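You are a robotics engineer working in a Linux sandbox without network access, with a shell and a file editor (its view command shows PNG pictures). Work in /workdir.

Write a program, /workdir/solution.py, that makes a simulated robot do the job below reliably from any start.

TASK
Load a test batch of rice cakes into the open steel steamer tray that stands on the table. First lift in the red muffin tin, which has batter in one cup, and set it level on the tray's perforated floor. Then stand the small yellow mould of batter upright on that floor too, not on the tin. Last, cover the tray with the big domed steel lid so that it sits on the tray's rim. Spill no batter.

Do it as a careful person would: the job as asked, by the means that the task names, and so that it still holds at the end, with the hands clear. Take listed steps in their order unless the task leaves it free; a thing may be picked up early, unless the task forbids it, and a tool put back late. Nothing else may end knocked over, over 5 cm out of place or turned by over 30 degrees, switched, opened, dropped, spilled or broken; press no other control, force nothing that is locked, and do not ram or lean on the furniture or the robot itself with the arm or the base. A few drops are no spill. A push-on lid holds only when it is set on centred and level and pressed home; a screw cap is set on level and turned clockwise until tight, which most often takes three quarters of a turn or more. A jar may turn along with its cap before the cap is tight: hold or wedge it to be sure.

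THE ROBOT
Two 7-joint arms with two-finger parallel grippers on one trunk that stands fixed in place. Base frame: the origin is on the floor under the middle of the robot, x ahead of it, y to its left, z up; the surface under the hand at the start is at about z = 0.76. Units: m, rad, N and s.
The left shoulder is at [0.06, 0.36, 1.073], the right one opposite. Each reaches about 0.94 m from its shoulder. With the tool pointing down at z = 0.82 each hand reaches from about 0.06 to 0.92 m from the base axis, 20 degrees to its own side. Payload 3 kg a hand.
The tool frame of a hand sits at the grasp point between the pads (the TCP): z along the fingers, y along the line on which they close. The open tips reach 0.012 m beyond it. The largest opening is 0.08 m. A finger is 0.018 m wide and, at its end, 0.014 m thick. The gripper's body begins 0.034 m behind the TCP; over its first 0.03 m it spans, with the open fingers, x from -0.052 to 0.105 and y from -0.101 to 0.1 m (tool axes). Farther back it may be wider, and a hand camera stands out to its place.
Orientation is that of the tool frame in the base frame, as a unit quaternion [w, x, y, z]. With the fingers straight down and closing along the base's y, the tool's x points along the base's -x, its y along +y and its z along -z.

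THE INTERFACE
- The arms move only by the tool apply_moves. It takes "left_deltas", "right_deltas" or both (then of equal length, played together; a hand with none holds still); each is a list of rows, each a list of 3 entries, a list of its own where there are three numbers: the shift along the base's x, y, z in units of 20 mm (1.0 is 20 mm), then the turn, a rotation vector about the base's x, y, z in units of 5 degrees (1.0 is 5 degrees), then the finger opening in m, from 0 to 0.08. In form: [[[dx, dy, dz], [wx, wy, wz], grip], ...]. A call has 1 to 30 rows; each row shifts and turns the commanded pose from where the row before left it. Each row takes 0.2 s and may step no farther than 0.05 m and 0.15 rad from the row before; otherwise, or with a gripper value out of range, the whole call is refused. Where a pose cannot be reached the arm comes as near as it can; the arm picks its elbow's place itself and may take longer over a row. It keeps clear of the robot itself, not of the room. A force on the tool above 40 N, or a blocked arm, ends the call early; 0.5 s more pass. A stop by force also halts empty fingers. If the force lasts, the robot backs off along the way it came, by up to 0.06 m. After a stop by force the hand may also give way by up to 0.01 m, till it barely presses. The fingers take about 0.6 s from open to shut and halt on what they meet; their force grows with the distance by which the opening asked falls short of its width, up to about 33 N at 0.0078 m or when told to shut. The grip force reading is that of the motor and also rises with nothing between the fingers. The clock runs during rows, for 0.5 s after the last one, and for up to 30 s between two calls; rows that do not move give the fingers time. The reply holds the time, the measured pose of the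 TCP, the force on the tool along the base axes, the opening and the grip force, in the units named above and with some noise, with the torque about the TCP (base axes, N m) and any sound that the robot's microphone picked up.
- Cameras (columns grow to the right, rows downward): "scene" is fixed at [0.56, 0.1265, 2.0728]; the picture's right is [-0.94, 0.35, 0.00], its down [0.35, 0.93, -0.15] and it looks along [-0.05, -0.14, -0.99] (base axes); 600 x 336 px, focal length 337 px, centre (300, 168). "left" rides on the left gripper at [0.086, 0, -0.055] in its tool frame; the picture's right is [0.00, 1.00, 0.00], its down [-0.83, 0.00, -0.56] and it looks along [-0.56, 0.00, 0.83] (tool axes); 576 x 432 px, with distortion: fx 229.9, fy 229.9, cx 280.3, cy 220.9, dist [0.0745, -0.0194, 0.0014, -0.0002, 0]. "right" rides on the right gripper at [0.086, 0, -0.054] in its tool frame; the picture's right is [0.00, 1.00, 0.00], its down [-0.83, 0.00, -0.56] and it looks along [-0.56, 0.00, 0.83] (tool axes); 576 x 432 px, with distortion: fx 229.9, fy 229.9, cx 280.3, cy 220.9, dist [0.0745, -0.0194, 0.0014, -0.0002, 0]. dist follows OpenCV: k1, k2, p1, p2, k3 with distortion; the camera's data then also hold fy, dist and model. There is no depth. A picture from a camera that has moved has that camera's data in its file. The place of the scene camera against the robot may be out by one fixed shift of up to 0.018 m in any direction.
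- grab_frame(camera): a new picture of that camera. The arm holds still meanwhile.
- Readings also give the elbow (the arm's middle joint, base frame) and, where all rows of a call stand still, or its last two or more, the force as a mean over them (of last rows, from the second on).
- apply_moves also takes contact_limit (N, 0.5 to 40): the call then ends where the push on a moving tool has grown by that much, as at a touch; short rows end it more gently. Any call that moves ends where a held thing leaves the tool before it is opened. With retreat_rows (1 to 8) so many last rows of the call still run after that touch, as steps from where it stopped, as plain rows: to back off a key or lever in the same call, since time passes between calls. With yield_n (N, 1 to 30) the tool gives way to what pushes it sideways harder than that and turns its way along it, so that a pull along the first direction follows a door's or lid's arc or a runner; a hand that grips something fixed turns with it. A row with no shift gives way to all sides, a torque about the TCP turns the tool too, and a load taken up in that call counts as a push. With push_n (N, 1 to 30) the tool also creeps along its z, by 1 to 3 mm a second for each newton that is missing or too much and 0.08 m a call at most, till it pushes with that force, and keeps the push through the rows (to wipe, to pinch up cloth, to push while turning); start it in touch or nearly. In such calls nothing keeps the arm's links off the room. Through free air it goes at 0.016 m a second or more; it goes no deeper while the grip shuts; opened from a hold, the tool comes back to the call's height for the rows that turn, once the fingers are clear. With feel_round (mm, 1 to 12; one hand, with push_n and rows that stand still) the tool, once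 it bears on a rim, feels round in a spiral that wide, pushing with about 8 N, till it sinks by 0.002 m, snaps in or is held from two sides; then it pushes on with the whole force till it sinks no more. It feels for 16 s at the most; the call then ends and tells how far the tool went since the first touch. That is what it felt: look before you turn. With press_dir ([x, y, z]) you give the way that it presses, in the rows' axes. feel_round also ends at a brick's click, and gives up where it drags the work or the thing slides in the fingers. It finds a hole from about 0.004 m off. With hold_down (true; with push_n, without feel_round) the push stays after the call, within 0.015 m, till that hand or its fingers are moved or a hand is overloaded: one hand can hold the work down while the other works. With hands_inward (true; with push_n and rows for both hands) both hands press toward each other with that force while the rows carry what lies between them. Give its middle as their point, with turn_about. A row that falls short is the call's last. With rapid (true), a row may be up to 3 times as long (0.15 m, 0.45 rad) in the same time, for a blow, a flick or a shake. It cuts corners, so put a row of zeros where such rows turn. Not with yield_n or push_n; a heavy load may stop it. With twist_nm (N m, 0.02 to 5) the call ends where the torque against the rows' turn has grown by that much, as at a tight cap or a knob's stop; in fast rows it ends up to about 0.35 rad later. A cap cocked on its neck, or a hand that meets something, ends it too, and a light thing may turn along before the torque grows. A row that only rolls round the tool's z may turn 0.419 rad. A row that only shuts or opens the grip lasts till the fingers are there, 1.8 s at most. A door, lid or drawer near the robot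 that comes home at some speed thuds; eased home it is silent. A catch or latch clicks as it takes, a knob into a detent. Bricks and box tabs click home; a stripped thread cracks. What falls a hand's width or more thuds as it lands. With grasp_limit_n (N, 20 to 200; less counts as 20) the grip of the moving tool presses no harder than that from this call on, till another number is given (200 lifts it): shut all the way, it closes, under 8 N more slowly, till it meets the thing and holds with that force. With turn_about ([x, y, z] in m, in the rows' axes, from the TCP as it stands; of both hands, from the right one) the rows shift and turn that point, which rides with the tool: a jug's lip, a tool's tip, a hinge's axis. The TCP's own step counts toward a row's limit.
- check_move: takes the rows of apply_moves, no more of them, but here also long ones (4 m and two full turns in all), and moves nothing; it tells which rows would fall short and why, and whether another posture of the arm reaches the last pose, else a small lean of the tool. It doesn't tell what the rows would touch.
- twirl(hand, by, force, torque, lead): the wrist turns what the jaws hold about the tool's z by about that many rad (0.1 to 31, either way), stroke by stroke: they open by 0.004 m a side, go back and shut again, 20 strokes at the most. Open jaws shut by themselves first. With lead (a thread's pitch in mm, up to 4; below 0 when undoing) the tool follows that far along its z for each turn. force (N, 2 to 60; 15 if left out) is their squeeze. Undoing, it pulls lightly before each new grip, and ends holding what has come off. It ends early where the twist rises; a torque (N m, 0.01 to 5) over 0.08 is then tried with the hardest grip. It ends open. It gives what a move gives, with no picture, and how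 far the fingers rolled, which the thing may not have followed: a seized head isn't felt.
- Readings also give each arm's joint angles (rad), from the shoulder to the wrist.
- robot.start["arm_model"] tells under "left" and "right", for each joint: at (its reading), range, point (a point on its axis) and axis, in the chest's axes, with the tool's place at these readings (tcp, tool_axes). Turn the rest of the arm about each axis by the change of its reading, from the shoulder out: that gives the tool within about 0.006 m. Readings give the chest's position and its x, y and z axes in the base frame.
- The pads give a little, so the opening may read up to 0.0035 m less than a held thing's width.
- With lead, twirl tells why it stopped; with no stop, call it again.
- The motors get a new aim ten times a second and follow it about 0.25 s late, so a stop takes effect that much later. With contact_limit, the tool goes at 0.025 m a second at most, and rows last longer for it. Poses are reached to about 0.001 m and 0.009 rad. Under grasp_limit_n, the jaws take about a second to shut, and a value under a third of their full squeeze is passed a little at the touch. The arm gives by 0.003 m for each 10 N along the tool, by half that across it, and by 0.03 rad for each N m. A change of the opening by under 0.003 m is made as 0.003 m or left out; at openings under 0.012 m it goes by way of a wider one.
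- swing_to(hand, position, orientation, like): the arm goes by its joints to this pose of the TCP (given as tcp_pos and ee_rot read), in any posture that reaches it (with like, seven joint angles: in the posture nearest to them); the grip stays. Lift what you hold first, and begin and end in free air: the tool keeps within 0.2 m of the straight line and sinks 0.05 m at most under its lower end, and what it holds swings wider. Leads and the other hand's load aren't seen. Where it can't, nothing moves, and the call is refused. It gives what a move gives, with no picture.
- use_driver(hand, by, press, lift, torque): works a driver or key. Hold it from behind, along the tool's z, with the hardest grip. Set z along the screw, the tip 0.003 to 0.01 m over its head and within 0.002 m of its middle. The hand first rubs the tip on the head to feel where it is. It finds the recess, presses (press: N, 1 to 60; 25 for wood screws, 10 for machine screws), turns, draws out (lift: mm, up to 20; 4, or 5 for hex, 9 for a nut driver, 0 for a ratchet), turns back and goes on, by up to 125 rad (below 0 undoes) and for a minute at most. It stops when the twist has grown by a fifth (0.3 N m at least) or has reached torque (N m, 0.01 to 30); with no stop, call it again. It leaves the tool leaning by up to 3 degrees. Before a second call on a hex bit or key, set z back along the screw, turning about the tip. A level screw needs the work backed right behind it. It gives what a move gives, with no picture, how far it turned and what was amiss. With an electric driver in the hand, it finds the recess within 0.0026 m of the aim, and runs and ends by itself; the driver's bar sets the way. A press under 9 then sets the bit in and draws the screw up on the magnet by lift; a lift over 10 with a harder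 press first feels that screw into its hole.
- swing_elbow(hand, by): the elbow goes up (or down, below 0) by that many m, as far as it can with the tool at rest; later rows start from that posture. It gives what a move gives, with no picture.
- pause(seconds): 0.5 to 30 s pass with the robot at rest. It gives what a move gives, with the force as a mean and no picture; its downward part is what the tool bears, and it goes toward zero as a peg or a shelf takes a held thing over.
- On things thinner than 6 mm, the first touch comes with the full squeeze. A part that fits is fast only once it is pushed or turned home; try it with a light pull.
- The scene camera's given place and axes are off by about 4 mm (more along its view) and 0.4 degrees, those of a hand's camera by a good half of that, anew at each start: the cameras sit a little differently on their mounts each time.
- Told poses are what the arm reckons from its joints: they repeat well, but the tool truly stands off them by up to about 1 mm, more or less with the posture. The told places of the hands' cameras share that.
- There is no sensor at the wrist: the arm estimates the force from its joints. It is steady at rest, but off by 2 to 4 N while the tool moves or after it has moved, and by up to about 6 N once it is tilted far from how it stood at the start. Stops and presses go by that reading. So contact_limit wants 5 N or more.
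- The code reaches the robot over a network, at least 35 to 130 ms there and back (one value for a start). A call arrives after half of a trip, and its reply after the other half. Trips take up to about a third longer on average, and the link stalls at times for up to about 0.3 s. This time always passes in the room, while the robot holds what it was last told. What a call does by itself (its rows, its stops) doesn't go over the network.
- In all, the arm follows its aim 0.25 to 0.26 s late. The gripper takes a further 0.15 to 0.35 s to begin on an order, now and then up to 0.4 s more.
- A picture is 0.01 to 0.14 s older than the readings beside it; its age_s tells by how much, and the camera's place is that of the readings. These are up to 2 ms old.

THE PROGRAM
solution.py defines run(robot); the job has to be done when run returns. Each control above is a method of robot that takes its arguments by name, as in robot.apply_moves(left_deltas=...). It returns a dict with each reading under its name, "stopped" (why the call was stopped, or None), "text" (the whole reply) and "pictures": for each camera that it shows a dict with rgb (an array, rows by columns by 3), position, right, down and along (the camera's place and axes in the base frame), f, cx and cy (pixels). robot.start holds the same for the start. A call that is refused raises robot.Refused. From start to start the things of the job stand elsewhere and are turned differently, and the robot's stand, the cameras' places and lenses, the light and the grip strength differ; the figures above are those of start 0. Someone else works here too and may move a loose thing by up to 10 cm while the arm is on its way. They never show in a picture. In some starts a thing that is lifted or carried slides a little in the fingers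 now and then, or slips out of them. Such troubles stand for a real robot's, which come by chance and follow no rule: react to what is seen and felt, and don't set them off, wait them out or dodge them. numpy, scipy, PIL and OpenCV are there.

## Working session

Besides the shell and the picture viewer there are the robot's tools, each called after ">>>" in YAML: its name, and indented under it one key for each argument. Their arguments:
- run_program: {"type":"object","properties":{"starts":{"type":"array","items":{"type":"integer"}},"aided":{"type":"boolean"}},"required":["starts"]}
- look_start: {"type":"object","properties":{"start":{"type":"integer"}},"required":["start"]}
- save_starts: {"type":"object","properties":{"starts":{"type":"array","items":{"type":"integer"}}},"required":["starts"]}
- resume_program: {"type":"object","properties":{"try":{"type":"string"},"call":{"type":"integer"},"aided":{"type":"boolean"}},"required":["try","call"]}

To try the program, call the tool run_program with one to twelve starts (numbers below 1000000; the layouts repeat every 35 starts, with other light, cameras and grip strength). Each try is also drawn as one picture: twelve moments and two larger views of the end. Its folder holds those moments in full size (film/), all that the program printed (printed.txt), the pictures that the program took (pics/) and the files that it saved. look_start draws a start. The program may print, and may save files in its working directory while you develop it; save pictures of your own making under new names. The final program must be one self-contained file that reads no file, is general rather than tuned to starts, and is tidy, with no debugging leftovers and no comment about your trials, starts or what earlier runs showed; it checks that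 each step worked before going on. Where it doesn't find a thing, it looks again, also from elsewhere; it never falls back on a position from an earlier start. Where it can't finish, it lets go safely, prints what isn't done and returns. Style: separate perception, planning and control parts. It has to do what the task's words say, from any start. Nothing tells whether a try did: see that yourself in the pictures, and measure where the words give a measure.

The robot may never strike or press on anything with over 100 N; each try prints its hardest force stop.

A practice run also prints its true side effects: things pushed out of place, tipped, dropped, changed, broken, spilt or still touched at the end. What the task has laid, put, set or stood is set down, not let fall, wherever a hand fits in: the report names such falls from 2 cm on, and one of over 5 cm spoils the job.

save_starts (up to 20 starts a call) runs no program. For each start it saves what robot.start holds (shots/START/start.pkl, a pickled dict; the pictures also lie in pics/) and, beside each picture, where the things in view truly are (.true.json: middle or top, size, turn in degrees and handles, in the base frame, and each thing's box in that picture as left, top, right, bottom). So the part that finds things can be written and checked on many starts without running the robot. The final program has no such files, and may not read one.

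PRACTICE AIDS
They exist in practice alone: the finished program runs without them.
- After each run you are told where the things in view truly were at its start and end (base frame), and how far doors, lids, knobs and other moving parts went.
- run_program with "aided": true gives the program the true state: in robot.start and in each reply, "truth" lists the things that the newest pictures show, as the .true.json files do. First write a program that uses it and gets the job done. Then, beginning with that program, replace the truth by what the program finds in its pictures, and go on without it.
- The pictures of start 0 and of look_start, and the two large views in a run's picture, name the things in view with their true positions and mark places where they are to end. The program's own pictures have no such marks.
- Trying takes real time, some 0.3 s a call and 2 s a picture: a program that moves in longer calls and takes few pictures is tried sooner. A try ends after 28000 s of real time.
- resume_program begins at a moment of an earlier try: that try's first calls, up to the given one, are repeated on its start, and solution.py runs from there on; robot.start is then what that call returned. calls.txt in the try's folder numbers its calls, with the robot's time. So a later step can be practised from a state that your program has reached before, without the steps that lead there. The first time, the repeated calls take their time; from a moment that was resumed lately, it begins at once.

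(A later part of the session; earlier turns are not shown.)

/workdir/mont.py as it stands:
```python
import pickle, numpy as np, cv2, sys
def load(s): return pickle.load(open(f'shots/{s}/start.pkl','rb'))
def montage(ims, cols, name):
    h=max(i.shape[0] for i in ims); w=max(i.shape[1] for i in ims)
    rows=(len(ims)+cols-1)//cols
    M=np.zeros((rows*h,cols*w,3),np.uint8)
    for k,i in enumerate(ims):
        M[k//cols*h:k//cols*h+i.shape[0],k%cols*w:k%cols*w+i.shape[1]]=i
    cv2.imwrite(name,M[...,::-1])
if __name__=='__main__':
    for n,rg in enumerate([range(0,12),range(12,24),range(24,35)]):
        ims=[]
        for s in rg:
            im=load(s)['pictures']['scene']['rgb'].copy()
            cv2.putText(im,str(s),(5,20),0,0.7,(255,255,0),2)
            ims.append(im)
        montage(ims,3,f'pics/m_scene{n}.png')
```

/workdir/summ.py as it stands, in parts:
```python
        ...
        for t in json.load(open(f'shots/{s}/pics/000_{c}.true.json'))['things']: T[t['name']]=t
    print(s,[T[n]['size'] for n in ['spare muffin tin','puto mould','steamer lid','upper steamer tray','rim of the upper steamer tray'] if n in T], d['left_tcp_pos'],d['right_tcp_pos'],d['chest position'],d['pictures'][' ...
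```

View /workdir/pics/m_scene0.png

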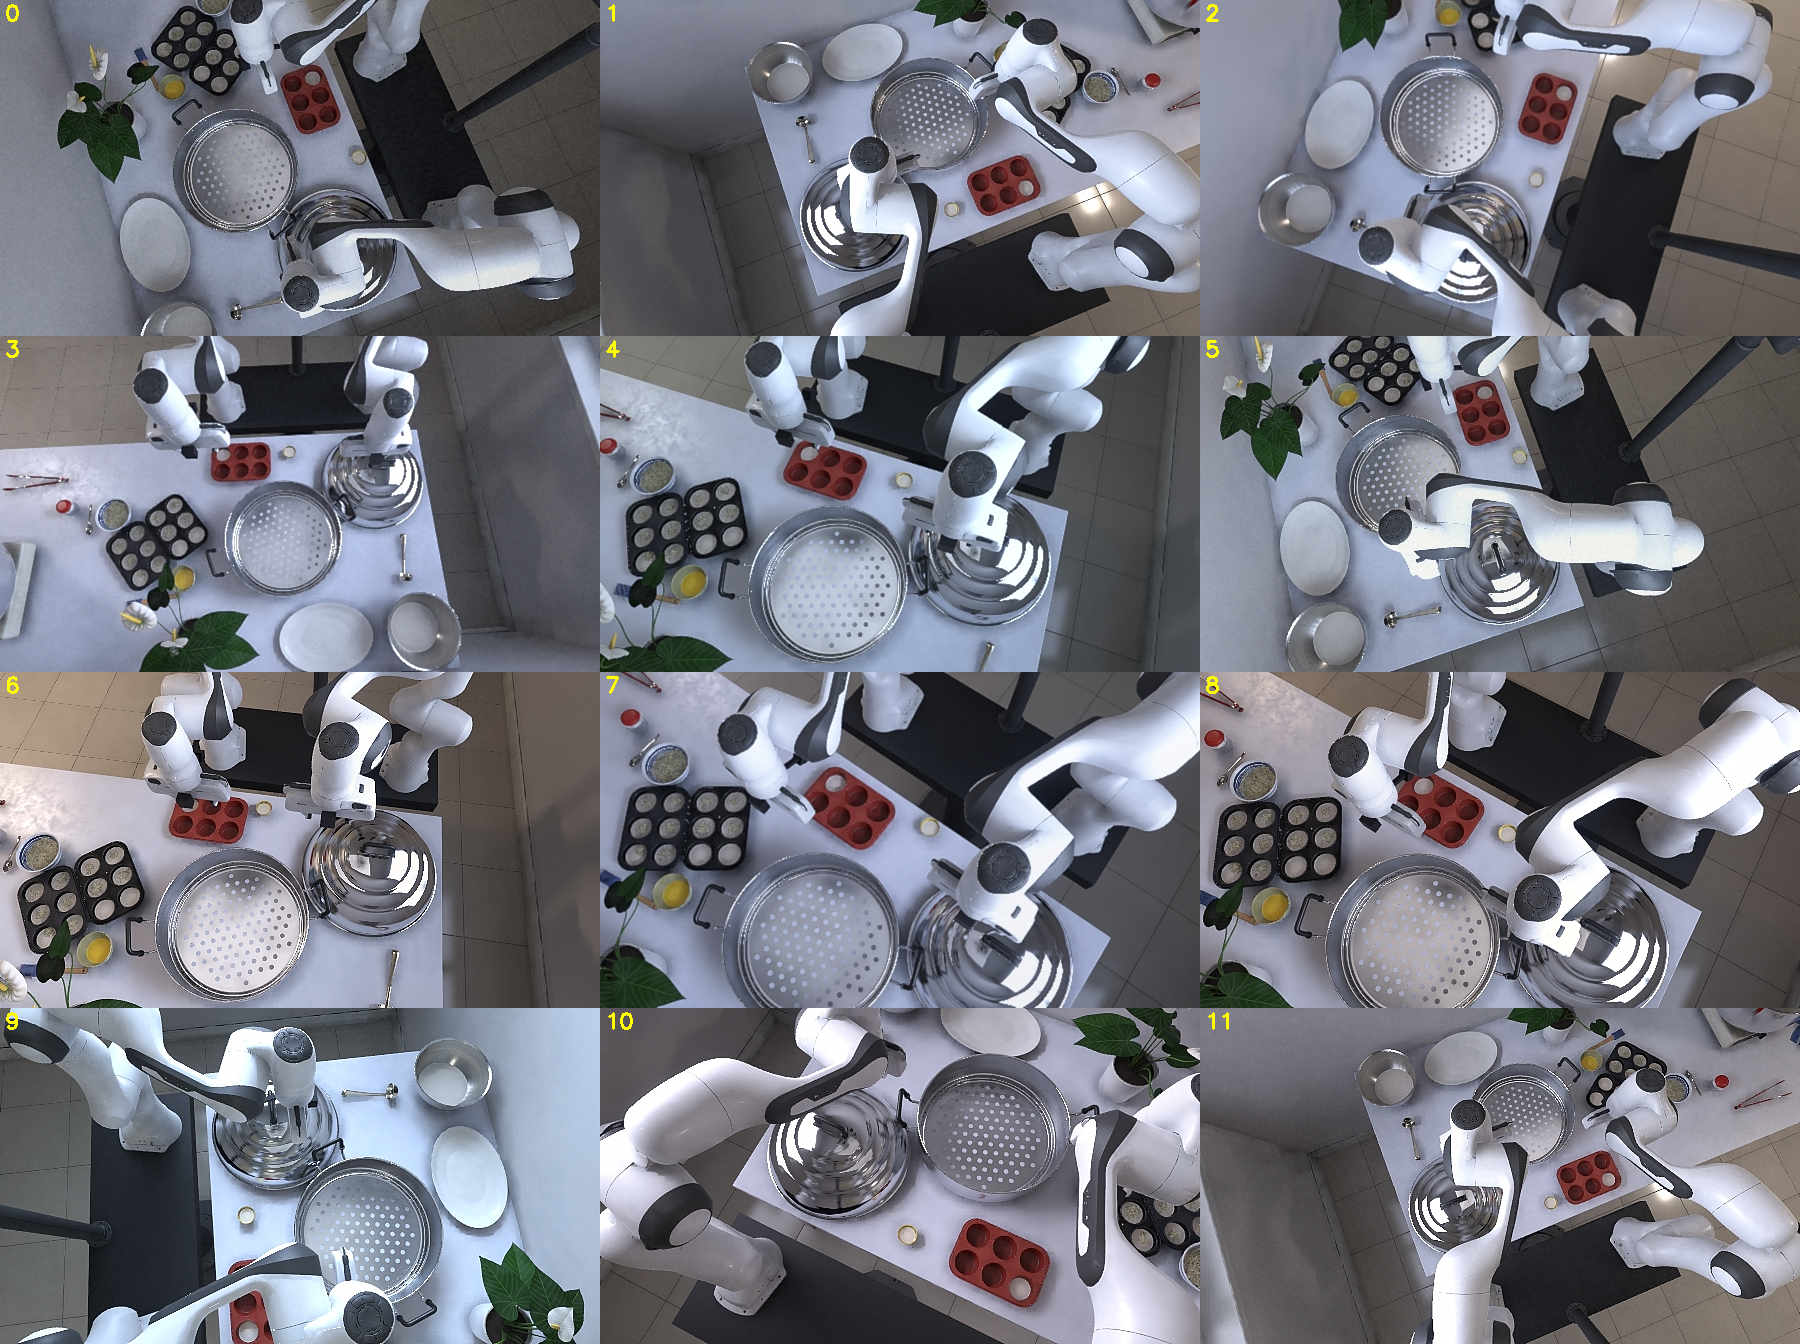

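```bash
cd /workdir; python3 - <<'E'
from mont import *
import json
ims=[]
for s in [1,3,5,6,20,24]:
    d=load(s)
    for c in ['left','right']:
        im=d['pictures'][c]['rgb'].copy(); cv2.putText(im,f'{s}{c}',(5,20),0,0.7,(255,255,0),2); ims.append(im)
montage(ims[:6],3,'pics/m_h.png')
for t in json.load(open('shots/1/pics/000_scene.true.json'))['things']: print(t)
for s in range(35):
    d=load(s)
    p=d['pictures']['left'];q=d['pictures']['right']
    print(s,p['f'],p['fy'],p['cx'],p['cy'],p['dist'],np.round(p['position']-d['left_tcp_pos'],4),p['along'],np.round(q['position']-d['right_tcp_pos'],4),q['along'],d['left_ee_rot'],d['right_ee_rot'])
E
```

```text
{'name': 'spare muffin tin', 'centre': [0.36, -0.28, 0.776], 'size': [0.186, 0.268, 0.032], 'yaw': 0.0, 'tilt': 0, 'foot_top_z': [0.76, 0.792], 'box': [367, 155, 441, 216]}
{'name': 'upper steamer tray', 'top': [0.72, -0.1, 0.763], 'size': [0.38, 0.28], 'yaw': -70.0}
{'name': 'puto mould', 'centre': [0.346, -0.05, 0.775], 'size': [0.058, 0.055, 0.03], 'yaw': 160.0, 'tilt': 0, 'foot_top_z': [0.76, 0.79], 'box': [344, 202, 359, 217]}
{'name': 'steamer lid', 'centre': [0.47, 0.3, 0.874], 'size': [0.452, 0.452, 0.227], 'yaw': -90.0, 'tilt': 0, 'foot_top_z': [0.76, 0.987], 'handles': [[0.47, 0.3, 0.978]], 'box': [200, 158, 309, 272]}
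{'name': 'rim of the upper steamer tray', 'top': [0.72, -0.1, 0.866], 'size': [0.437, 0.437], 'yaw': -78.0}
{'name': 'anthurium leaf', 'centre': [0.912, -0.454, 1.012], 'moves': 'turns', 'axis': [0.21, -0.98, 0.0], 'pivot': [1.048, -0.429, 0.875], 'now': 0.1, 'shut_open': [-25.0, 35.0], 'box': [373, 5, 422, 29]}
{'name': 'upper steamer tray', 'centre': [0.72, -0.1, 0.85], 'size': [0.579, 0.453, 0.18], 'yaw': -70.0, 'tilt': 0, 'foot_top_z': [0.76, 0.94], 'handles': [[0.815, -0.362, 0.93], [0.625, 0.162, 0.93]], 'box': [270, 52, 392, 174]}
{'name': 'anthurium flower', 'centre': [1.035, -0.378, 1.143], 'moves': 'turns', 'axis': [-0.79, -0.61, 0.0], 'pivot': [1.054, -0.412, 0.875], 'now': -0.0, 'shut_open': [-25.0, 35.0]}
{'name': 'anthurium leaf', 'centre': [1.021, -0.305, 0.998], 'moves': 'turns', 'axis': [-0.94, -0.34, 0.0], 'pivot': [1.059, -0.409, 0.875], 'now': 0.0, 'shut_open': [-25.0, 35.0], 'box': [333, 0, 375, 28]}
{'name': 'anthurium flower', 'centre': [0.976, -0.507, 1.108], 'moves': 'turns', 'axis': [0.68, -0.73, 0.0], 'pivot': [1.053, -0.437, 0.875], 'now': 0.0, 'shut_open': [-25.0, 35.0]}
{'name': 'anthurium leaf', 'centre': [1.062, -0.337, 1.096], 'moves': 'turns', 'axis': [-1.0, -0.03, 0.0], 'pivot': [1.064, -0.408, 0.875], 'now': 0.0, 'shut_open': [-25.0, 35.0]}
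0 229.9 229.9 280.3 220.9 [ 0.0745 -0.0194  0.0014 -0.0002  0.    ] [-0.0857  0.0003  0.0543] [ 5.625e-01  2.000e-04 -8.268e-01] [-0.0855  0.0005  0.0536] [ 5.624e-01  6.000e-04 -8.268e-01] [0.0, 0.0, 1.0, 0.0] [0.0, 0.0, 1.0, 0.0]
1 229.9 229.9 280.3 220.9 [ 0.0745 -0.0194  0.0014 -0.0002  0.    ] [-0.0855  0.0002  0.0543] [ 0.5612 -0.0019 -0.8277] [-0.0853  0.      0.0536] [ 0.5612 -0.0014 -0.8276] [0.0, 0.001, 1.0, 0.0] [0.0, 0.001, 1.0, 0.0]
2 229.9 229.9 280.3 220.9 [ 0.0745 -0.0194  0.0014 -0.0002  0.    ] [-0.0856  0.0002  0.0542] [ 5.630e-01  6.000e-04 -8.265e-01] [-0.0856  0.0004  0.0535] [ 0.5627  0.0014 -0.8266] [0.0, 0.0, 1.0, 0.0] [0.0, 0.0, 1.0, 0.0]
3 229.9 229.9 280.3 220.9 [ 0.0745 -0.0194  0.0014 -0.0002  0.    ] [-0.0859  0.0002  0.0541] [ 0.5654  0.0021 -0.8248] [-0.0856  0.0004  0.0534] [ 0.5627  0.0013 -0.8267] [0.002, 0.0, 1.0, 0.001] [0.0, 0.0, 1.0, 0.0]
4 229.9 229.9 280.3 220.9 [ 0.0745 -0.0194  0.0014 -0.0002  0.    ] [-0.0855  0.0003  0.0545] [ 5.625e-01 -3.000e-04 -8.268e-01] [-0.0853  0.0005  0.0534] [ 0.5631  0.     -0.8265] [0.0, 0.0, 1.0, 0.0] [0.0, -0.001, 1.0, -0.001]
5 229.9 229.9 280.3 220.9 [ 0.0745 -0.0194  0.0014 -0.0002  0.    ] [-0.0855  0.0004  0.0545] [ 5.611e-01 -8.000e-04 -8.277e-01] [-0.0856  0.0002  0.0534] [ 5.608e-01 -1.000e-04 -8.279e-01] [0.0, 0.001, 1.0, 0.0] [0.0, 0.0, 1.0, 0.0]
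6 229.9 229.9 280.3 220.9 [ 0.0745 -0.0194  0.0014 -0.0002  0.    ] [-0.0857  0.      0.054 ] [ 5.628e-01  4.000e-04 -8.266e-01] [-0.0853 -0.0003  0.0536] [ 0.5626  0.0011 -0.8267] [0.0, 0.001, 1.0, 0.0] [0.0, -0.001, 1.0, 0.0]
7 229.9 229.9 280.3 220.9 [ 0.0745 -0.0194  0.0014 -0.0002  0.    ] [-0.0854  0.0001  0.0544] [ 5.614e-01  6.000e-04 -8.275e-01] [-0.0854  0.0006  0.0539] [ 5.608e-01 -1.000e-04 -8.279e-01] [0.0, 0.0, 1.0, 0.0] [-0.001, 0.0, 1.0, 0.0]
8 229.9 229.9 280.3 220.9 [ 0.0745 -0.0194  0.0014 -0.0002  0.    ] [-0.0854  0.      0.0543] [ 5.625e-01  2.000e-04 -8.268e-01] [-0.0857  0.0003  0.0534] [ 0.5639 -0.0022 -0.8258] [0.0, -0.001, 1.0, 0.0] [0.001, -0.002, 1.0, -0.003]
9 229.9 229.9 280.3 220.9 [ 0.0745 -0.0194  0.0014 -0.0002  0.    ] [-0.0857 -0.0001  0.0546] [ 5.620e-01  6.000e-04 -8.271e-01] [-0.0858 -0.0001  0.0535] [ 5.628e-01 -1.000e-04 -8.265e-01] [0.0, 0.0, 1.0, 0.0] [0.0, 0.0, 1.0, 0.0]
10 229.9 229.9 280.3 220.9 [ 0.0745 -0.0194  0.0014 -0.0002  0.    ] [-0.0855  0.0001  0.0541] [ 0.5624 -0.     -0.8268] [-0.0857 -0.0001  0.0532] [ 5.637e-01  1.000e-04 -8.260e-01] [0.0, 0.0, 1.0, 0.0] [0.001, 0.0, 1.0, 0.0]
11 229.9 229.9 280.3 220.9 [ 0.0745 -0.0194  0.0014 -0.0002  0.    ] [-0.0856 -0.0002  0.054 ] [ 5.632e-01 -8.000e-04 -8.263e-01] [-0.0856 -0.0004  0.0538] [ 5.636e-01  3.000e-04 -8.261e-01] [0.0, 0.0, 1.0, 0.0] [0.0, -0.001, 1.0, 0.0]
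12 229.9 229.9 280.3 220.9 [ 0.0745 -0.0194  0.0014 -0.0002  0.    ] [-0.0854  0.      0.0544] [ 5.624e-01  6.000e-04 -8.269e-01] [-0.0854  0.0002  0.0538] [ 5.615e-01  5.000e-04 -8.275e-01] [0.0, 0.0, 1.0, 0.0] [0.0, 0.0, 1.0, -0.001]
13 229.9 229.9 280.3 220.9 [ 0.0745 -0.0194  0.0014 -0.0002  0.    ] [-0.0855  0.0003  0.0543] [ 0.5632 -0.0019 -0.8264] [-0.0858 -0.0005  0.0534] [ 0.563  -0.0015 -0.8264] [0.0, 0.0, 1.0, 0.0] [0.0, 0.0, 1.0, 0.0]
14 229.9 229.9 280.3 220.9 [ 0.0745 -0.0194  0.0014 -0.0002  0.    ] [-0.0854 -0.0001  0.0541] [ 0.5626  0.0013 -0.8268] [-0.0851  0.      0.0534] [ 0.5623  0.0013 -0.8269] [0.0, 0.0, 1.0, 0.0] [0.0, 0.0, 1.0, 0.0]
15 229.9 229.9 280.3 220.9 [ 0.0745 -0.0194  0.0014 -0.0002  0.    ] [-0.0856  0.0002  0.0543] [ 5.611e-01 -2.000e-04 -8.277e-01] [-0.0853  0.0002  0.0535] [ 5.617e-01 -3.000e-04 -8.274e-01] [0.0, 0.0, 1.0, 0.0] [0.0, 0.0, 1.0, 0.0]
16 229.9 229.9 280.3 220.9 [ 0.0745 -0.0194  0.0014 -0.0002  0.    ] [-0.0854  0.      0.0544] [ 5.628e-01  3.000e-04 -8.266e-01] [-0.0854 -0.0001  0.0534] [ 5.65e-01 -7.00e-04 -8.25e-01] [0.0, 0.0, 1.0, 0.0] [0.002, 0.002, 1.0, 0.001]
17 229.9 229.9 280.3 220.9 [ 0.0745 -0.0194  0.0014 -0.0002  0.    ] [-0.0858  0.      0.0544] [ 0.5634 -0.0013 -0.8262] [-0.0859  0.0004  0.0535] [ 0.5629 -0.0015 -0.8266] [0.0, 0.0, 1.0, 0.0] [0.0, 0.0, 1.0, 0.0]
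18 229.9 229.9 280.3 220.9 [ 0.0745 -0.0194  0.0014 -0.0002  0.    ] [-0.0856  0.      0.0542] [ 5.616e-01 -3.000e-04 -8.275e-01] [-0.0856 -0.0003  0.0539] [ 0.5616  0.     -0.8275] [0.0, 0.0, 1.0, 0.0] [0.0, 0.0, 1.0, 0.0]
19 229.9 229.9 280.3 220.9 [ 0.0745 -0.0194  0.0014 -0.0002  0.    ] [-0.0855  0.0005  0.054 ] [ 0.5617  0.0012 -0.8273] [-0.0857  0.0005  0.0532] [ 0.5617  0.0013 -0.8274] [0.0, 0.0, 1.0, 0.0] [0.0, 0.0, 1.0, 0.0]
20 229.9 229.9 280.3 220.9 [ 0.0745 -0.0194  0.0014 -0.0002  0.    ] [-0.0853  0.      0.0545] [ 0.5627 -0.0013 -0.8267] [-0.0855 -0.0002  0.0537] [ 0.5621 -0.0013 -0.827 ] [0.0, 0.0, 1.0, 0.0] [0.0, 0.0, 1.0, 0.0]
21 229.9 229.9 280.3 220.9 [ 0.0745 -0.0194  0.0014 -0.0002  0.    ] [-0.0859  0.0001  0.054 ] [ 0.5635 -0.0016 -0.8262] [-0.0859  0.0001  0.0537] [ 0.5634  0.     -0.8261] [0.0, -0.001, 1.0, 0.0] [0.0, 0.0, 1.0, 0.001]
22 229.9 229.9 280.3 220.9 [ 0.0745 -0.0194  0.0014 -0.0002  0.    ] [-0.0857  0.0003  0.0543] [ 5.618e-01 -1.000e-04 -8.273e-01] [-0.0854  0.0004  0.0538] [ 0.5615 -0.0011 -0.8275] [0.0, 0.0, 1.0, 0.0] [0.0, 0.001, 1.0, 0.0]
23 229.9 229.9 280.3 220.9 [ 0.0745 -0.0194  0.0014 -0.0002  0.    ] [-0.0855 -0.0004  0.0541] [ 5.622e-01  1.000e-04 -8.270e-01] [-0.0857 -0.0001  0.0536] [ 5.622e-01 -8.000e-04 -8.270e-01] [0.0, 0.0, 1.0, 0.0] [0.0, 0.001, 1.0, -0.001]
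24 229.9 229.9 280.3 220.9 [ 0.0745 -0.0194  0.0014 -0.0002  0.    ] [-0.0857  0.0002  0.0542] [ 5.621e-01 -8.000e-04 -8.271e-01] [-0.0857  0.0002  0.0532] [ 5.605e-01 -8.000e-04 -8.282e-01] [0.0, 0.0, 1.0, 0.0] [-0.001, 0.0, 1.0, 0.0]
25 229.9 229.9 280.3 220.9 [ 0.0745 -0.0194  0.0014 -0.0002  0.    ] [-0.0852  0.      0.0543] [ 0.5624  0.0011 -0.8269] [-0.0852 -0.0001  0.0539] [ 5.627e-01 -5.000e-04 -8.267e-01] [0.0, 0.0, 1.0, 0.0] [0.0, 0.0, 1.0, -0.001]
26 229.9 229.9 280.3 220.9 [ 0.0745 -0.0194  0.0014 -0.0002  0.    ] [-0.0853 -0.0002  0.0541] [ 0.561   0.0021 -0.8278] [-0.0854 -0.0002  0.0537] [ 0.5627  0.0015 -0.8266] [-0.001, 0.0, 1.0, 0.001] [0.0, 0.0, 1.0, 0.0]
27 229.9 229.9 280.3 220.9 [ 0.0745 -0.0194  0.0014 -0.0002  0.    ] [-0.0859  0.      0.0541] [ 5.633e-01 -7.000e-04 -8.264e-01] [-0.0857  0.0004  0.0537] [ 0.5628 -0.0025 -0.8265] [0.001, 0.0, 1.0, 0.0] [0.0, 0.0, 1.0, -0.001]
28 229.9 229.9 280.3 220.9 [ 0.0745 -0.0194  0.0014 -0.0002  0.    ] [-0.0858  0.0002  0.0543] [ 0.563  -0.0013 -0.8265] [-0.0861  0.0002  0.0537] [ 5.631e-01 -8.000e-04 -8.264e-01] [0.0, 0.0, 1.0, 0.0] [0.0, 0.0, 1.0, 0.0]
29 229.9 229.9 280.3 220.9 [ 0.0745 -0.0194  0.0014 -0.0002  0.    ] [-0.0857  0.      0.0543] [ 5.628e-01 -5.000e-04 -8.266e-01] [-0.0857  0.0004  0.0537] [ 5.619e-01 -7.000e-04 -8.272e-01] [0.0, 0.0, 1.0, 0.0] [-0.001, 0.0, 1.0, 0.0]
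30 229.9 229.9 280.3 220.9 [ 0.0745 -0.0194  0.0014 -0.0002  0.    ] [-0.0858  0.0001  0.0544] [ 0.5596 -0.0018 -0.8288] [-0.0856  0.0005  0.0536] [ 5.602e-01 -6.000e-04 -8.284e-01] [0.0, 0.001, 1.0, -0.001] [0.0, 0.0, 1.0, 0.0]
31 229.9 229.9 280.3 220.9 [ 0.0745 -0.0194  0.0014 -0.0002  0.    ] [-0.0858 -0.0002  0.0543] [ 0.5628  0.     -0.8265] [-0.0855 -0.0003  0.0534] [ 5.642e-01 -2.000e-04 -8.256e-01] [0.0, 0.0, 1.0, 0.0] [0.001, -0.001, 1.0, -0.001]
32 229.9 229.9 280.3 220.9 [ 0.0745 -0.0194  0.0014 -0.0002  0.    ] [-0.0855 -0.0002  0.054 ] [ 0.5634 -0.0014 -0.8261] [-0.0852 -0.0003  0.0533] [ 0.5622 -0.0012 -0.827 ] [0.001, -0.001, 1.0, -0.001] [0.0, 0.0, 1.0, 0.0]
33 229.9 229.9 280.3 220.9 [ 0.0745 -0.0194  0.0014 -0.0002  0.    ] [-0.0859 -0.0001  0.0541] [ 0.5638 -0.0021 -0.8259] [-0.0857 -0.0005  0.0538] [ 5.641e-01  8.000e-04 -8.257e-01] [0.0, 0.001, 1.0, 0.0] [0.0, -0.001, 1.0, 0.0]
34 229.9 229.9 280.3 220.9 [ 0.0745 -0.0194  0.0014 -0.0002  0.    ] [-0.0857 -0.0001  0.0544] [ 5.623e-01  7.000e-04 -8.270e-01] [-0.0853 -0.0003  0.0535] [ 5.624e-01  4.000e-04 -8.268e-01] [0.0, 0.0, 1.0, 0.0] [0.0, 0.0, 1.0, 0.0]
```

View /workdir/pics/m_h.png

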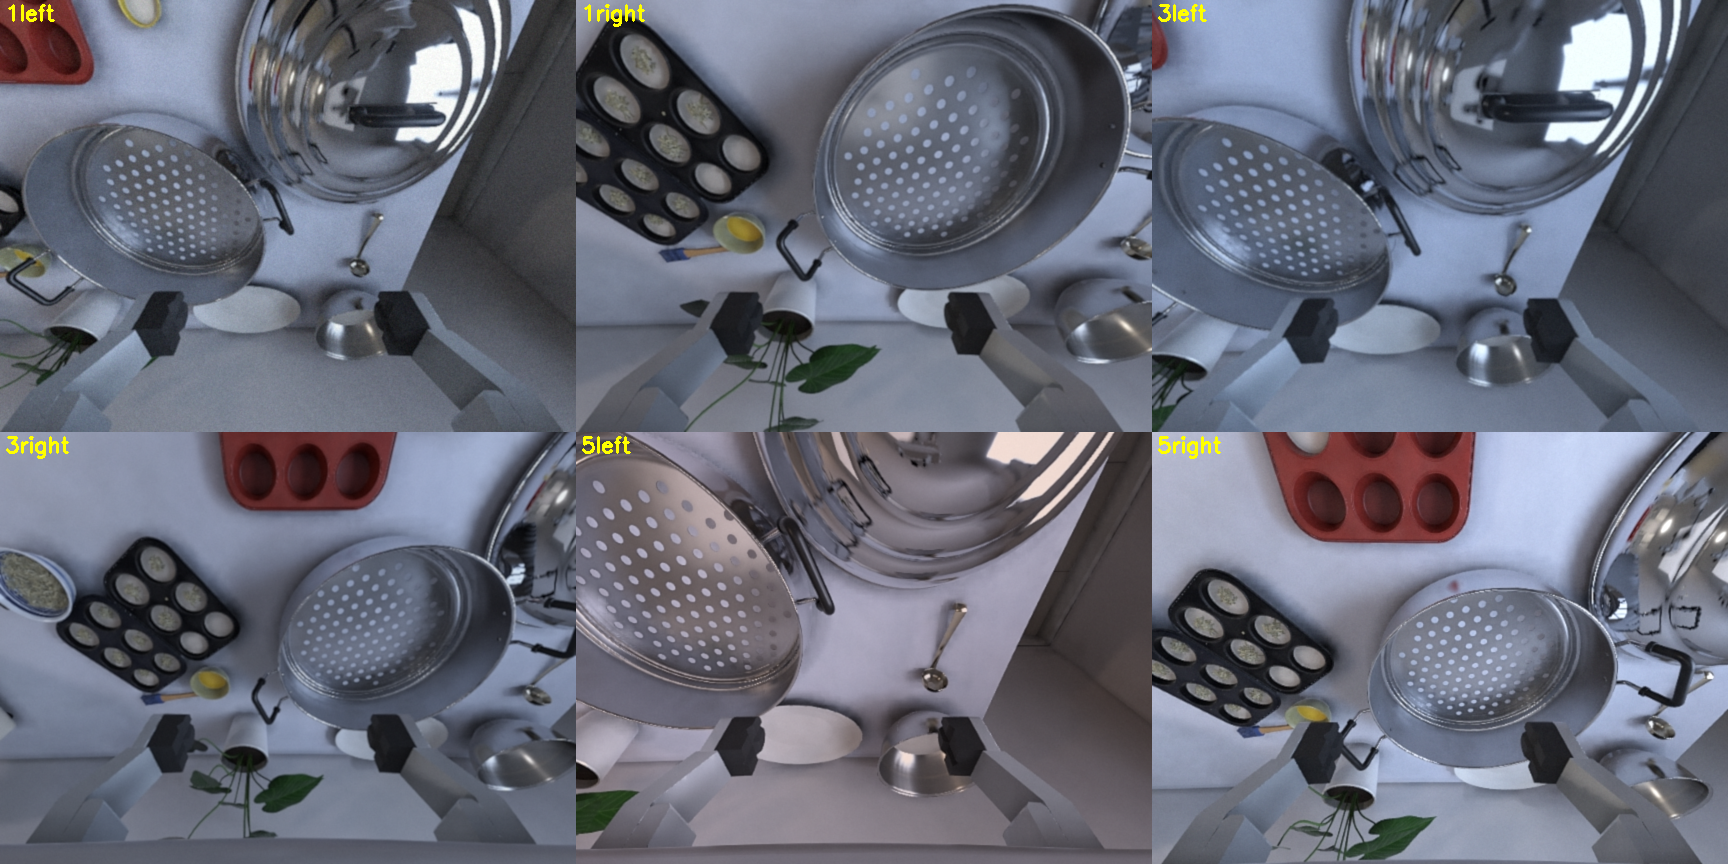

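```bash
cd /workdir; mkdir -p dev; cat > dev/base.py <<'E'
import numpy as np, pickle, time
from scipy.spatial.transform import Rotation as Rot
DOWN=np.diag([-1.,1.,-1.])
def rz(a): return Rot.from_rotvec([0,0,a]).as_matrix()
def ry(a): return Rot.from_rotvec([0,a,0]).as_matrix()
def rx(a): return Rot.from_rotvec([a,0,0]).as_matrix()
D=np.radians
class Bot:
    def __init__(s,robot):
        s.r=robot; s.last=robot.start; s.grip={h:(0.08 if robot.start[h+'_grip_width']>0.075 else 0.0) for h in('left','right')}; s.n=0
    def pose(s,h):
        q=s.last[h+'_ee_rot']; return np.array(s.last[h+'_tcp_pos']),Rot.from_quat([q[1],q[2],q[3],q[0]]).as_matrix()
    def rows(s,h,p,R=None,step=0.04,turn=0.12,grip=None):
        p0,R0=s.pose(h)
        if R is None: R=R0
        if grip is not None: s.grip[h]=grip
        dp=np.array(p)-p0; w=Rot.from_matrix(R@R0.T).as_rotvec()
        n=max(1,int(np.ceil(max(np.linalg.norm(dp)/step,np.linalg.norm(w)/turn))))
        return [[(dp/n/0.02).tolist(),(w/n/D(5)).tolist(),s.grip[h]]]*n
    def go(s,h,p,R=None,step=0.04,turn=0.12,grip=None,**kw):
        rows=s.rows(h,p,R,step,turn,grip)
        for i in range(0,len(rows),30):
            t=time.time()
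            s.last=s.r.apply_moves(**{h+'_deltas':rows[i:i+30]},**kw)
            if s.last['stopped']: print('STOPPED',s.last['stopped']); break
        q,Q=s.pose(h)
        print(h,'to',np.round(p,4),'got',q,'rot err',None if R is None else round(float(np.linalg.norm(Rot.from_matrix(R@Q.T).as_rotvec())),4),'F',s.last[h+'_contact_force'],'T',s.last[h+'_wrist_torque'],'w',s.last[h+'_grip_width'],s.last[h+'_finger_force'],'q',s.last[h+'_joint angles'],'clk',s.last['clock'],list(s.last['pictures']))
        return s.last
    def setgrip(s,h,g,n=1,**kw):
        s.grip[h]=g
        s.last=s.r.apply_moves(**{h+'_deltas':[[[0,0,0],[0,0,0],g]]*n},**kw)
        print(h,'grip',g,'->',s.last[h+'_grip_width'],s.last[h+'_finger_force'],s.last[h+'_tcp_pos'],'F',s.last[h+'_contact_force'],s.last['stopped'])
    def snap(s,cam,name):
        r=s.r.grab_frame(camera=cam)
        pickle.dump({k:v for k,v in r.items()},open(f'{name}.pkl','wb'))
        return r
    def look(s,h,cam_pos,target,yaw):
        """tool pose putting the camera at cam_pos looking at target"""
        a=np.array(target,float)-cam_pos; a/=np.linalg.norm(a)
        r=rz(yaw)@np.array([0,1.,0]); r-=a*(a@r); r/=np.linalg.norm(r)
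        d=np.cross(a,r)
        C=np.array([[0,1,0],[-0.8268,0,-0.5625],[-0.5625,0,0.8268]]).T
        R=np.c_[r,d,a]@C.T
        R=Rot.from_matrix(R).as_matrix()
        return np.array(cam_pos)-R@np.array([0.086,0,-0.054]),R
E
cat > dev/e1.py <<'E'
def run(robot):
    b=Bot(robot)
    b.go('right',[0.36,-0.28,1.0],DOWN); print(b.last['text']); b.snap('right','tin0')
    b.go('right',[0.33,-0.28,0.88],DOWN); b.snap('right','tin1')
    b.go('right',[0.36,-0.28,0.92],rz(D(90))@DOWN); b.snap('right','tin2')
    b.go('right',[0.265,-0.03,0.86],rz(D(90))@DOWN); b.snap('right','mould0')
    b.go('right',[0.265,-0.03,0.82],rz(D(90))@DOWN); b.snap('right','mould1')
    b.go('right',[0.3,-0.2,1.1],rz(D(30))@DOWN)
    b.go('right',[0.62,-0.15,1.1],rz(D(20))@DOWN); b.snap('right','tray0')
    b.go('right',[0.70,-0.11,0.98],rz(D(20))@DOWN); b.snap('right','tray1')
    b.go('right',[0.70,-0.11,0.88],rz(D(20))@DOWN); b.snap('right','tray2')
    b.go('right',[0.70,-0.11,1.1],rz(D(20))@DOWN)
    b.go('right',[0.4,-0.4,1.1],DOWN)
    b.go('left',[0.45,0.3,1.12],DOWN); b.snap('left','lid0')
    b.go('left',[0.40,0.3,1.03],DOWN); b.snap('left','lid1')
    b.go('left',[0.33,0.3,1.03],ry(D(-30))@DOWN); b.snap('left','lid2')
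    b.go('left',[0.40,0.3,1.10],DOWN)
    b.go('left',[0.47,0.34,1.05],rz(D(-90))@DOWN); b.snap('left','lid3')
    b.go('left',[0.47,0.44,1.03],rz(D(-90))@ry(D(-30))@DOWN); b.snap('left','lid4')
    b.go('left',[0.47,0.34,1.15],rz(D(-45))@DOWN); b.snap('left','lid5')
    b.snap('scene','scene')
E
cat dev/base.py dev/e1.py > solution.py
```

```text
(no output)
```

>>> run_program:
  starts: [0]
  aided: true

```text
start 0: the program ran to its end; ended at 40 s after 33 calls; force stops 0; side effects: none; picture: runs/003_start0/film.png
truly, at the start (base frame, m): spare muffin tin middle [0.36, -0.28, 0.776], turned 0.0 degrees; upper steamer tray top [0.72, -0.1, 0.763], turned -70.0 degrees; puto mould middle [0.265, 0.008, 0.775], turned -127.0 degrees; steamer lid middle [0.47, 0.3, 0.874], turned -90.0 degrees; rim of the upper steamer tray top [0.72, -0.1, 0.866], turned -78.0 degrees; sauce ladle middle [0.82, 0.39, 0.79], turned -6.0 degrees; anthurium leaf middle [0.912, -0.454, 1.012], turned to 0.1 degrees (shut -25.0, open 35.0)
truly, at the end (base frame, m): spare muffin tin middle [0.36, -0.28, 0.776], turned 0.0 degrees; upper steamer tray top [0.72, -0.1, 0.763], turned -70.0 degrees; puto mould middle [0.265, 0.008, 0.775], turned -127.0 degrees; steamer lid middle [0.47, 0.3, 0.874], turned -90.0 degrees; rim of the upper steamer tray top [0.72, -0.1, 0.866], turned -78.0 degrees; part-topped muffin tin middle [0.64, -0.552, 0.776], turned 127.0 degrees
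truly, parts that move: anthurium leaf turns from -25 (shut) to 35 (open) degrees: 0.1 at the start, 0.1 to 0.1 on the way, 0.1 at the end; anthurium leaf turns from -25 (shut) to 35 (open) degrees: 0.1 at the start, 0.1 to 0.1 on the way, 0.1 at the end; anthurium leaf turns from -25 (shut) to 35 (open) degrees: 0 at the start, 0 to 0 on the way, 0 at the end; anthurium leaf turns from -25 (shut) to 35 (open) degrees: 0.1 at the start, 0.1 to 0.1 on the way, 0.1 at the end; anthurium leaf turns from -25 (shut) to 35 (open) degrees: 0 at the start, 0 to 0 on the way, 0 at the end; anthurium flower turns from -25 (shut) to 35 (open) degrees: -0 at the start, -0 to -0 on the way, -0 at the end
, 0.684, 0.347, -1.04] clk 11.2 []
right to [ 0.3 -0.2  1.1] got [ 0.2993 -0.1998  1.1007] rot err 0.0045 F [-2.3, 3.4, -2.1] T [-0.33, -0.45, 0.06] w 0.0799 0.1 q [-0.096, -1.044, 0.541, 2.716, 0.469, 1.414, -0.405] clk 14.3 []
right to [ 0.62 -0.15  1.1 ] got [ 0.6201 -0.15    1.0991] rot err 0.0068 F [-1.7, -0.4, -0.2] T [0.11, -0.21, 0.09] w 0.0799 0.1 q [-0.506, 0.218, 0.937, 1.819, -0.194, 1.203, 0.14] clk 17.0 []
right to [ 0.7  -0.11  0.98] got [ 0.6993 -0.1107  0.9816] rot err 0.0021 F [-2.1, 2.5, -2.7] T [-0.27, -0.34, -0.05] w 0.0799 0.1 q [-0.248, 0.654, 0.785, 1.571, -0.494, 1.127, 0.302] clk 19.3 []
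right to [ 0.7  -0.11  0.88] got [ 0.7008 -0.1098  0.8784] rot err 0.0031 F [-0.7, 1.7, -1.9] T [-0.18, -0.4, 0.0] w 0.0799 0.0 q [-0.204, 0.798, 0.709, 1.609, -0.6, 0.967, 0.36] clk 21.4 []
right to [ 0.7  -0.11  1.1 ] got [ 0.6993 -0.109   1.0998] rot err 0.0038 F [-1.2, 2.0, -1.2] T [-0.15, -0.14, 0.01] w 0.0799 0.1 q [-0.244, 0.567, 0.841, 1.391, -0.421, 1.367, 0.25] clk 23.3 []
right to [ 0.4 -0.4  1.1] got [ 0.4002 -0.401   1.1   ] rot err 0.0049 F [-1.6, 1.9, -2.7] T [-0.21, -0.17, 0.14] w 0.0799 0.0 q [-0.641, -0.752, 0.445, 2.611, 0.318, 1.246, -0.412] clk 26.1 []
left to [0.45 0.3  1.12] got [0.4502 0.3006 1.12  ] rot err 0.004 F [1.4, -1.7, -0.4] T [0.25, 0.31, -0.1] w 0.0799 0.0 q [0.077, -0.51, 0.065, 2.45, 0.033, 1.197, 0.12] clk 27.7 []
left to [0.4  0.3  1.03] got [0.3992 0.2996 1.0309] rot err 0.0028 F [-0.6, -2.2, -0.5] T [0.34, 0.04, 0.08] w 0.0799 0.0 q [0.094, -0.595, 0.08, 2.749, 0.054, 0.99, 0.133] clk 29.1 []
left to [0.33 0.3  1.03] got [0.3471 0.3005 1.0294] rot err 0.123 F [0.3, -4.3, 1.4] T [0.57, 0.04, 0.15] w 0.0799 0.1 q [-0.684, -1.724, 0.997, 3.037, 1.232, 1.447, -0.588] clk 31.2 []
left to [0.4 0.3 1.1] got [0.4001 0.2993 1.101 ] rot err 0.0075 F [0.3, -1.5, -0.9] T [0.22, 0.16, -0.19] w 0.0799 0.0 q [-1.026, -1.18, 0.881, 2.534, 0.789, 1.595, -0.569] clk 32.7 []
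left to [0.47 0.34 1.05] got [0.4704 0.3395 1.0501] rot err 0.0077 F [-0.3, -0.8, 0.0] T [0.11, 0.17, 0.0] w 0.0799 0.0 q [-0.97, -0.667, 0.935, 2.499, 0.572, 1.155, -1.984] clk 36.1 []
left to [0.47 0.44 1.03] got [0.4699 0.4413 1.03  ] rot err 0.008 F [1.6, -2.3, -0.1] T [0.14, 0.15, -0.1] w 0.0799 0.0 q [-1.075, -0.284, 0.653, 2.423, 0.67, 1.283, -2.337] clk 37.8 []
left to [0.47 0.34 1.15] got [0.4704 0.3389 1.1495] rot err 0.0065 F [-0.8, -2.2, -1.8] T [0.31, -0.01, -0.1] w 0.0799 0.0 q [-1.108, -0.829, 0.876, 2.295, 0.604, 1.48, -1.272] clk 40.2 []
```

```bash
cd /workdir; ls runs/003_start0 runs/003_start0/pics; head -30 runs/003_start0/printed.txt; head runs/003_start0/calls.txt; python3 - <<'E'
from mont import *
def L(n,c): return pickle.load(open(f'runs/003_start0/{n}.pkl','rb'))['pictures'][c]['rgb']
montage([L(n,'right') for n in ['tin0','tin1','tin2','mould0','mould1','tray0']],3,'pics/a.png')
montage([L(n,'right') for n in ['tray1','tray2']]+[L(f'lid{i}','left') for i in range(6)]+[L('scene','scene')],3,'pics/b.png')
E
```

```text
runs/003_start0:
calls.txt
film
film.png
lid0.pkl
lid1.pkl
lid2.pkl
lid3.pkl
lid4.pkl
lid5.pkl
mould0.pkl
mould1.pkl
pics
printed.txt
scene.pkl
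solution.py
tin0.pkl
tin1.pkl
tin2.pkl
tray0.pkl
tray1.pkl
tray2.pkl

runs/003_start0/pics:
000_left.json
000_left.png
000_right.json
000_right.png
000_scene.json
000_scene.png
002_right.json
002_right.png
004_right.json
004_right.png
007_right.json
007_right.png
009_right.json
009_right.png
011_right.json
011_right.png
015_right.json
015_right.png
017_right.json
017_right.png
020_right.json
020_right.png
025_left.json
025_left.png
027_left.json
027_left.png
030_left.json
030_left.png
033_left.json
033_left.png
036_left.json
036_left.png
038_left.json
038_left.png
039_scene.json
039_scene.png
right to [ 0.36 -0.28  1.  ] got [ 0.36 -0.28  1.  ] rot err 0.002 F [-1.6, 1.8, -1.6] T [0.04, -0.33, 0.09] w 0.0799 0.1 q [0.126, -0.686, 0.147, 2.892, 0.115, 0.932, 0.171] clk 2.0 []
clock: 2.0
left_tcp_pos: [0.6118, 0.2761, 1.1188]
left_ee_rot: [0.0, 0.0, 1.0, 0.0]
left_contact_force: [0.3, -1.4, -0.5]
left_wrist_torque: [0.21, 0.02, 0.04]
left_grip_width: 0.0799
left_finger_force: 0.0
left_joint angles: [0.072, 0.0, 0.079, 1.944, 0.0, 1.197, 0.15]
left_elbow: [0.1421, 0.3481, 1.3892]
right_tcp_pos: [0.36, -0.28, 1.0]
right_ee_rot: [0.001, 0.0, 1.0, 0.0]
right_contact_force: [-1.6, 1.8, -1.6]
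right_wrist_torque: [0.04, -0.33, 0.09]
right_grip_width: 0.0799
right_finger_force: 0.1
right_joint angles: [0.126, -0.686, 0.147, 2.892, 0.115, 0.932, 0.171]
right_elbow: [-0.0778, -0.365, 1.3691]
right joints allow a turn about the tool's z of: [2.618, -4.712]
chest position: [-0.0002, -0.0, 1.0729]
chest axes: [[1.0, -0.0001, 0.0], [0.0001, 1.0, 0.0], [0.0, 0.0, 1.0]]
right to [ 0.33 -0.28  0.88] got [ 0.3296 -0.2803  0.8793] rot err 0.0 F [0.4, 2.3, -0.5] T [-0.2, -0.11, 0.03] w 0.0799 0.1 q [-0.447, -0.59, 1.016, 3.033, 0.892, 0.653, -0.295] clk 4.0 []
right to [ 0.36 -0.28  0.92] got [ 0.3604 -0.2798  0.9204] rot err 0.0035 F [-1.2, 2.4, -0.9] T [-0.25, -0.15, -0.14] w 0.0799 0.3 q [-0.258, -0.538, 0.644, 2.962, 0.506, 0.691, -1.66] clk 7.6 []
right to [ 0.265 -0.03   0.86 ] got [ 0.2654 -0.0297  0.8598] rot err 0.0085 F [-0.4, 1.5, -2.1] T [0.0, -0.16, 0.07] w 0.0799 0.1 q [-0.447, -0.152, 1.539, 2.749, 0.367, 0.428, -0.82] clk 9.9 []
right to [ 0.265 -0.03   0.82 ] got [ 0.2659 -0.0306  0.8201] rot err 0.006 F [-0.3, 0.8, -1.7] T [0.02, -0.3, 0.11] w 0.0799 0.1 q [-1.005, -0.265, 2.168, 2.716, 0.684, 0.347, -1.04] clk 11.2 []
right to [ 0.3 -0.2  1.1] got [ 0.2993 -0.1998  1.1007] rot err 0.0045 F [-2.3, 3.4, -2.1] T [-0.33, -0.45, 0.06] w 0.0799 0.1 q [-0.096, -1.044, 0.541, 2.716, 0.469, 1.414, -0.405] clk 14.3 []
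right to [ 0.62 -0.15  1.1 ] got [ 0.6201 -0.15    1.0991] rot err 0.0068 F [-1.7, -0.4, -0.2] T [0.11, -0.21, 0.09] w 0.0799 0.1 q [-0.506, 0.218, 0.937, 1.819, -0.194, 1.203, 0.14] clk 17.0 []
right to [ 0.7  -0.11  0.98] got [ 0.6993 -0.1107  0.9816] rot err 0.0021 F [-2.1, 2.5, -2.7] T [-0.27, -0.34, -0.05] w 0.0799 0.1 q [-0.248, 0.654, 0.785, 1.571, -0.494, 1.127, 0.302] clk 19.3 []
right to [ 0.7  -0.11  0.88] got [ 0.7008 -0.1098  0.8784] rot err 0.0031 F [-0.7, 1.7, -1.9] T [-0.18, -0.4, 0.0] w 0.0799 0.0 q [-0.204, 0.798, 0.709, 1.609, -0.6, 0.967, 0.36] clk 21.4 []
right to [ 0.7  -0.11  1.1 ] got [ 0.6993 -0.109   1.0998] rot err 0.0038 F [-1.2, 2.0, -1.2] T [-0.15, -0.14, 0.01] w 0.0799 0.1 q [-0.244, 0.567, 0.841, 1.391, -0.421, 1.367, 0.25] clk 23.3 []
1 2.0 s apply_moves
2 2.1 s grab_frame
3 4.0 s apply_moves
4 4.1 s grab_frame
5 7.6 s apply_moves
6 7.7 s grab_frame
7 9.9 s apply_moves
8 10.1 s grab_frame
9 11.2 s apply_moves
10 11.3 s grab_frame
```

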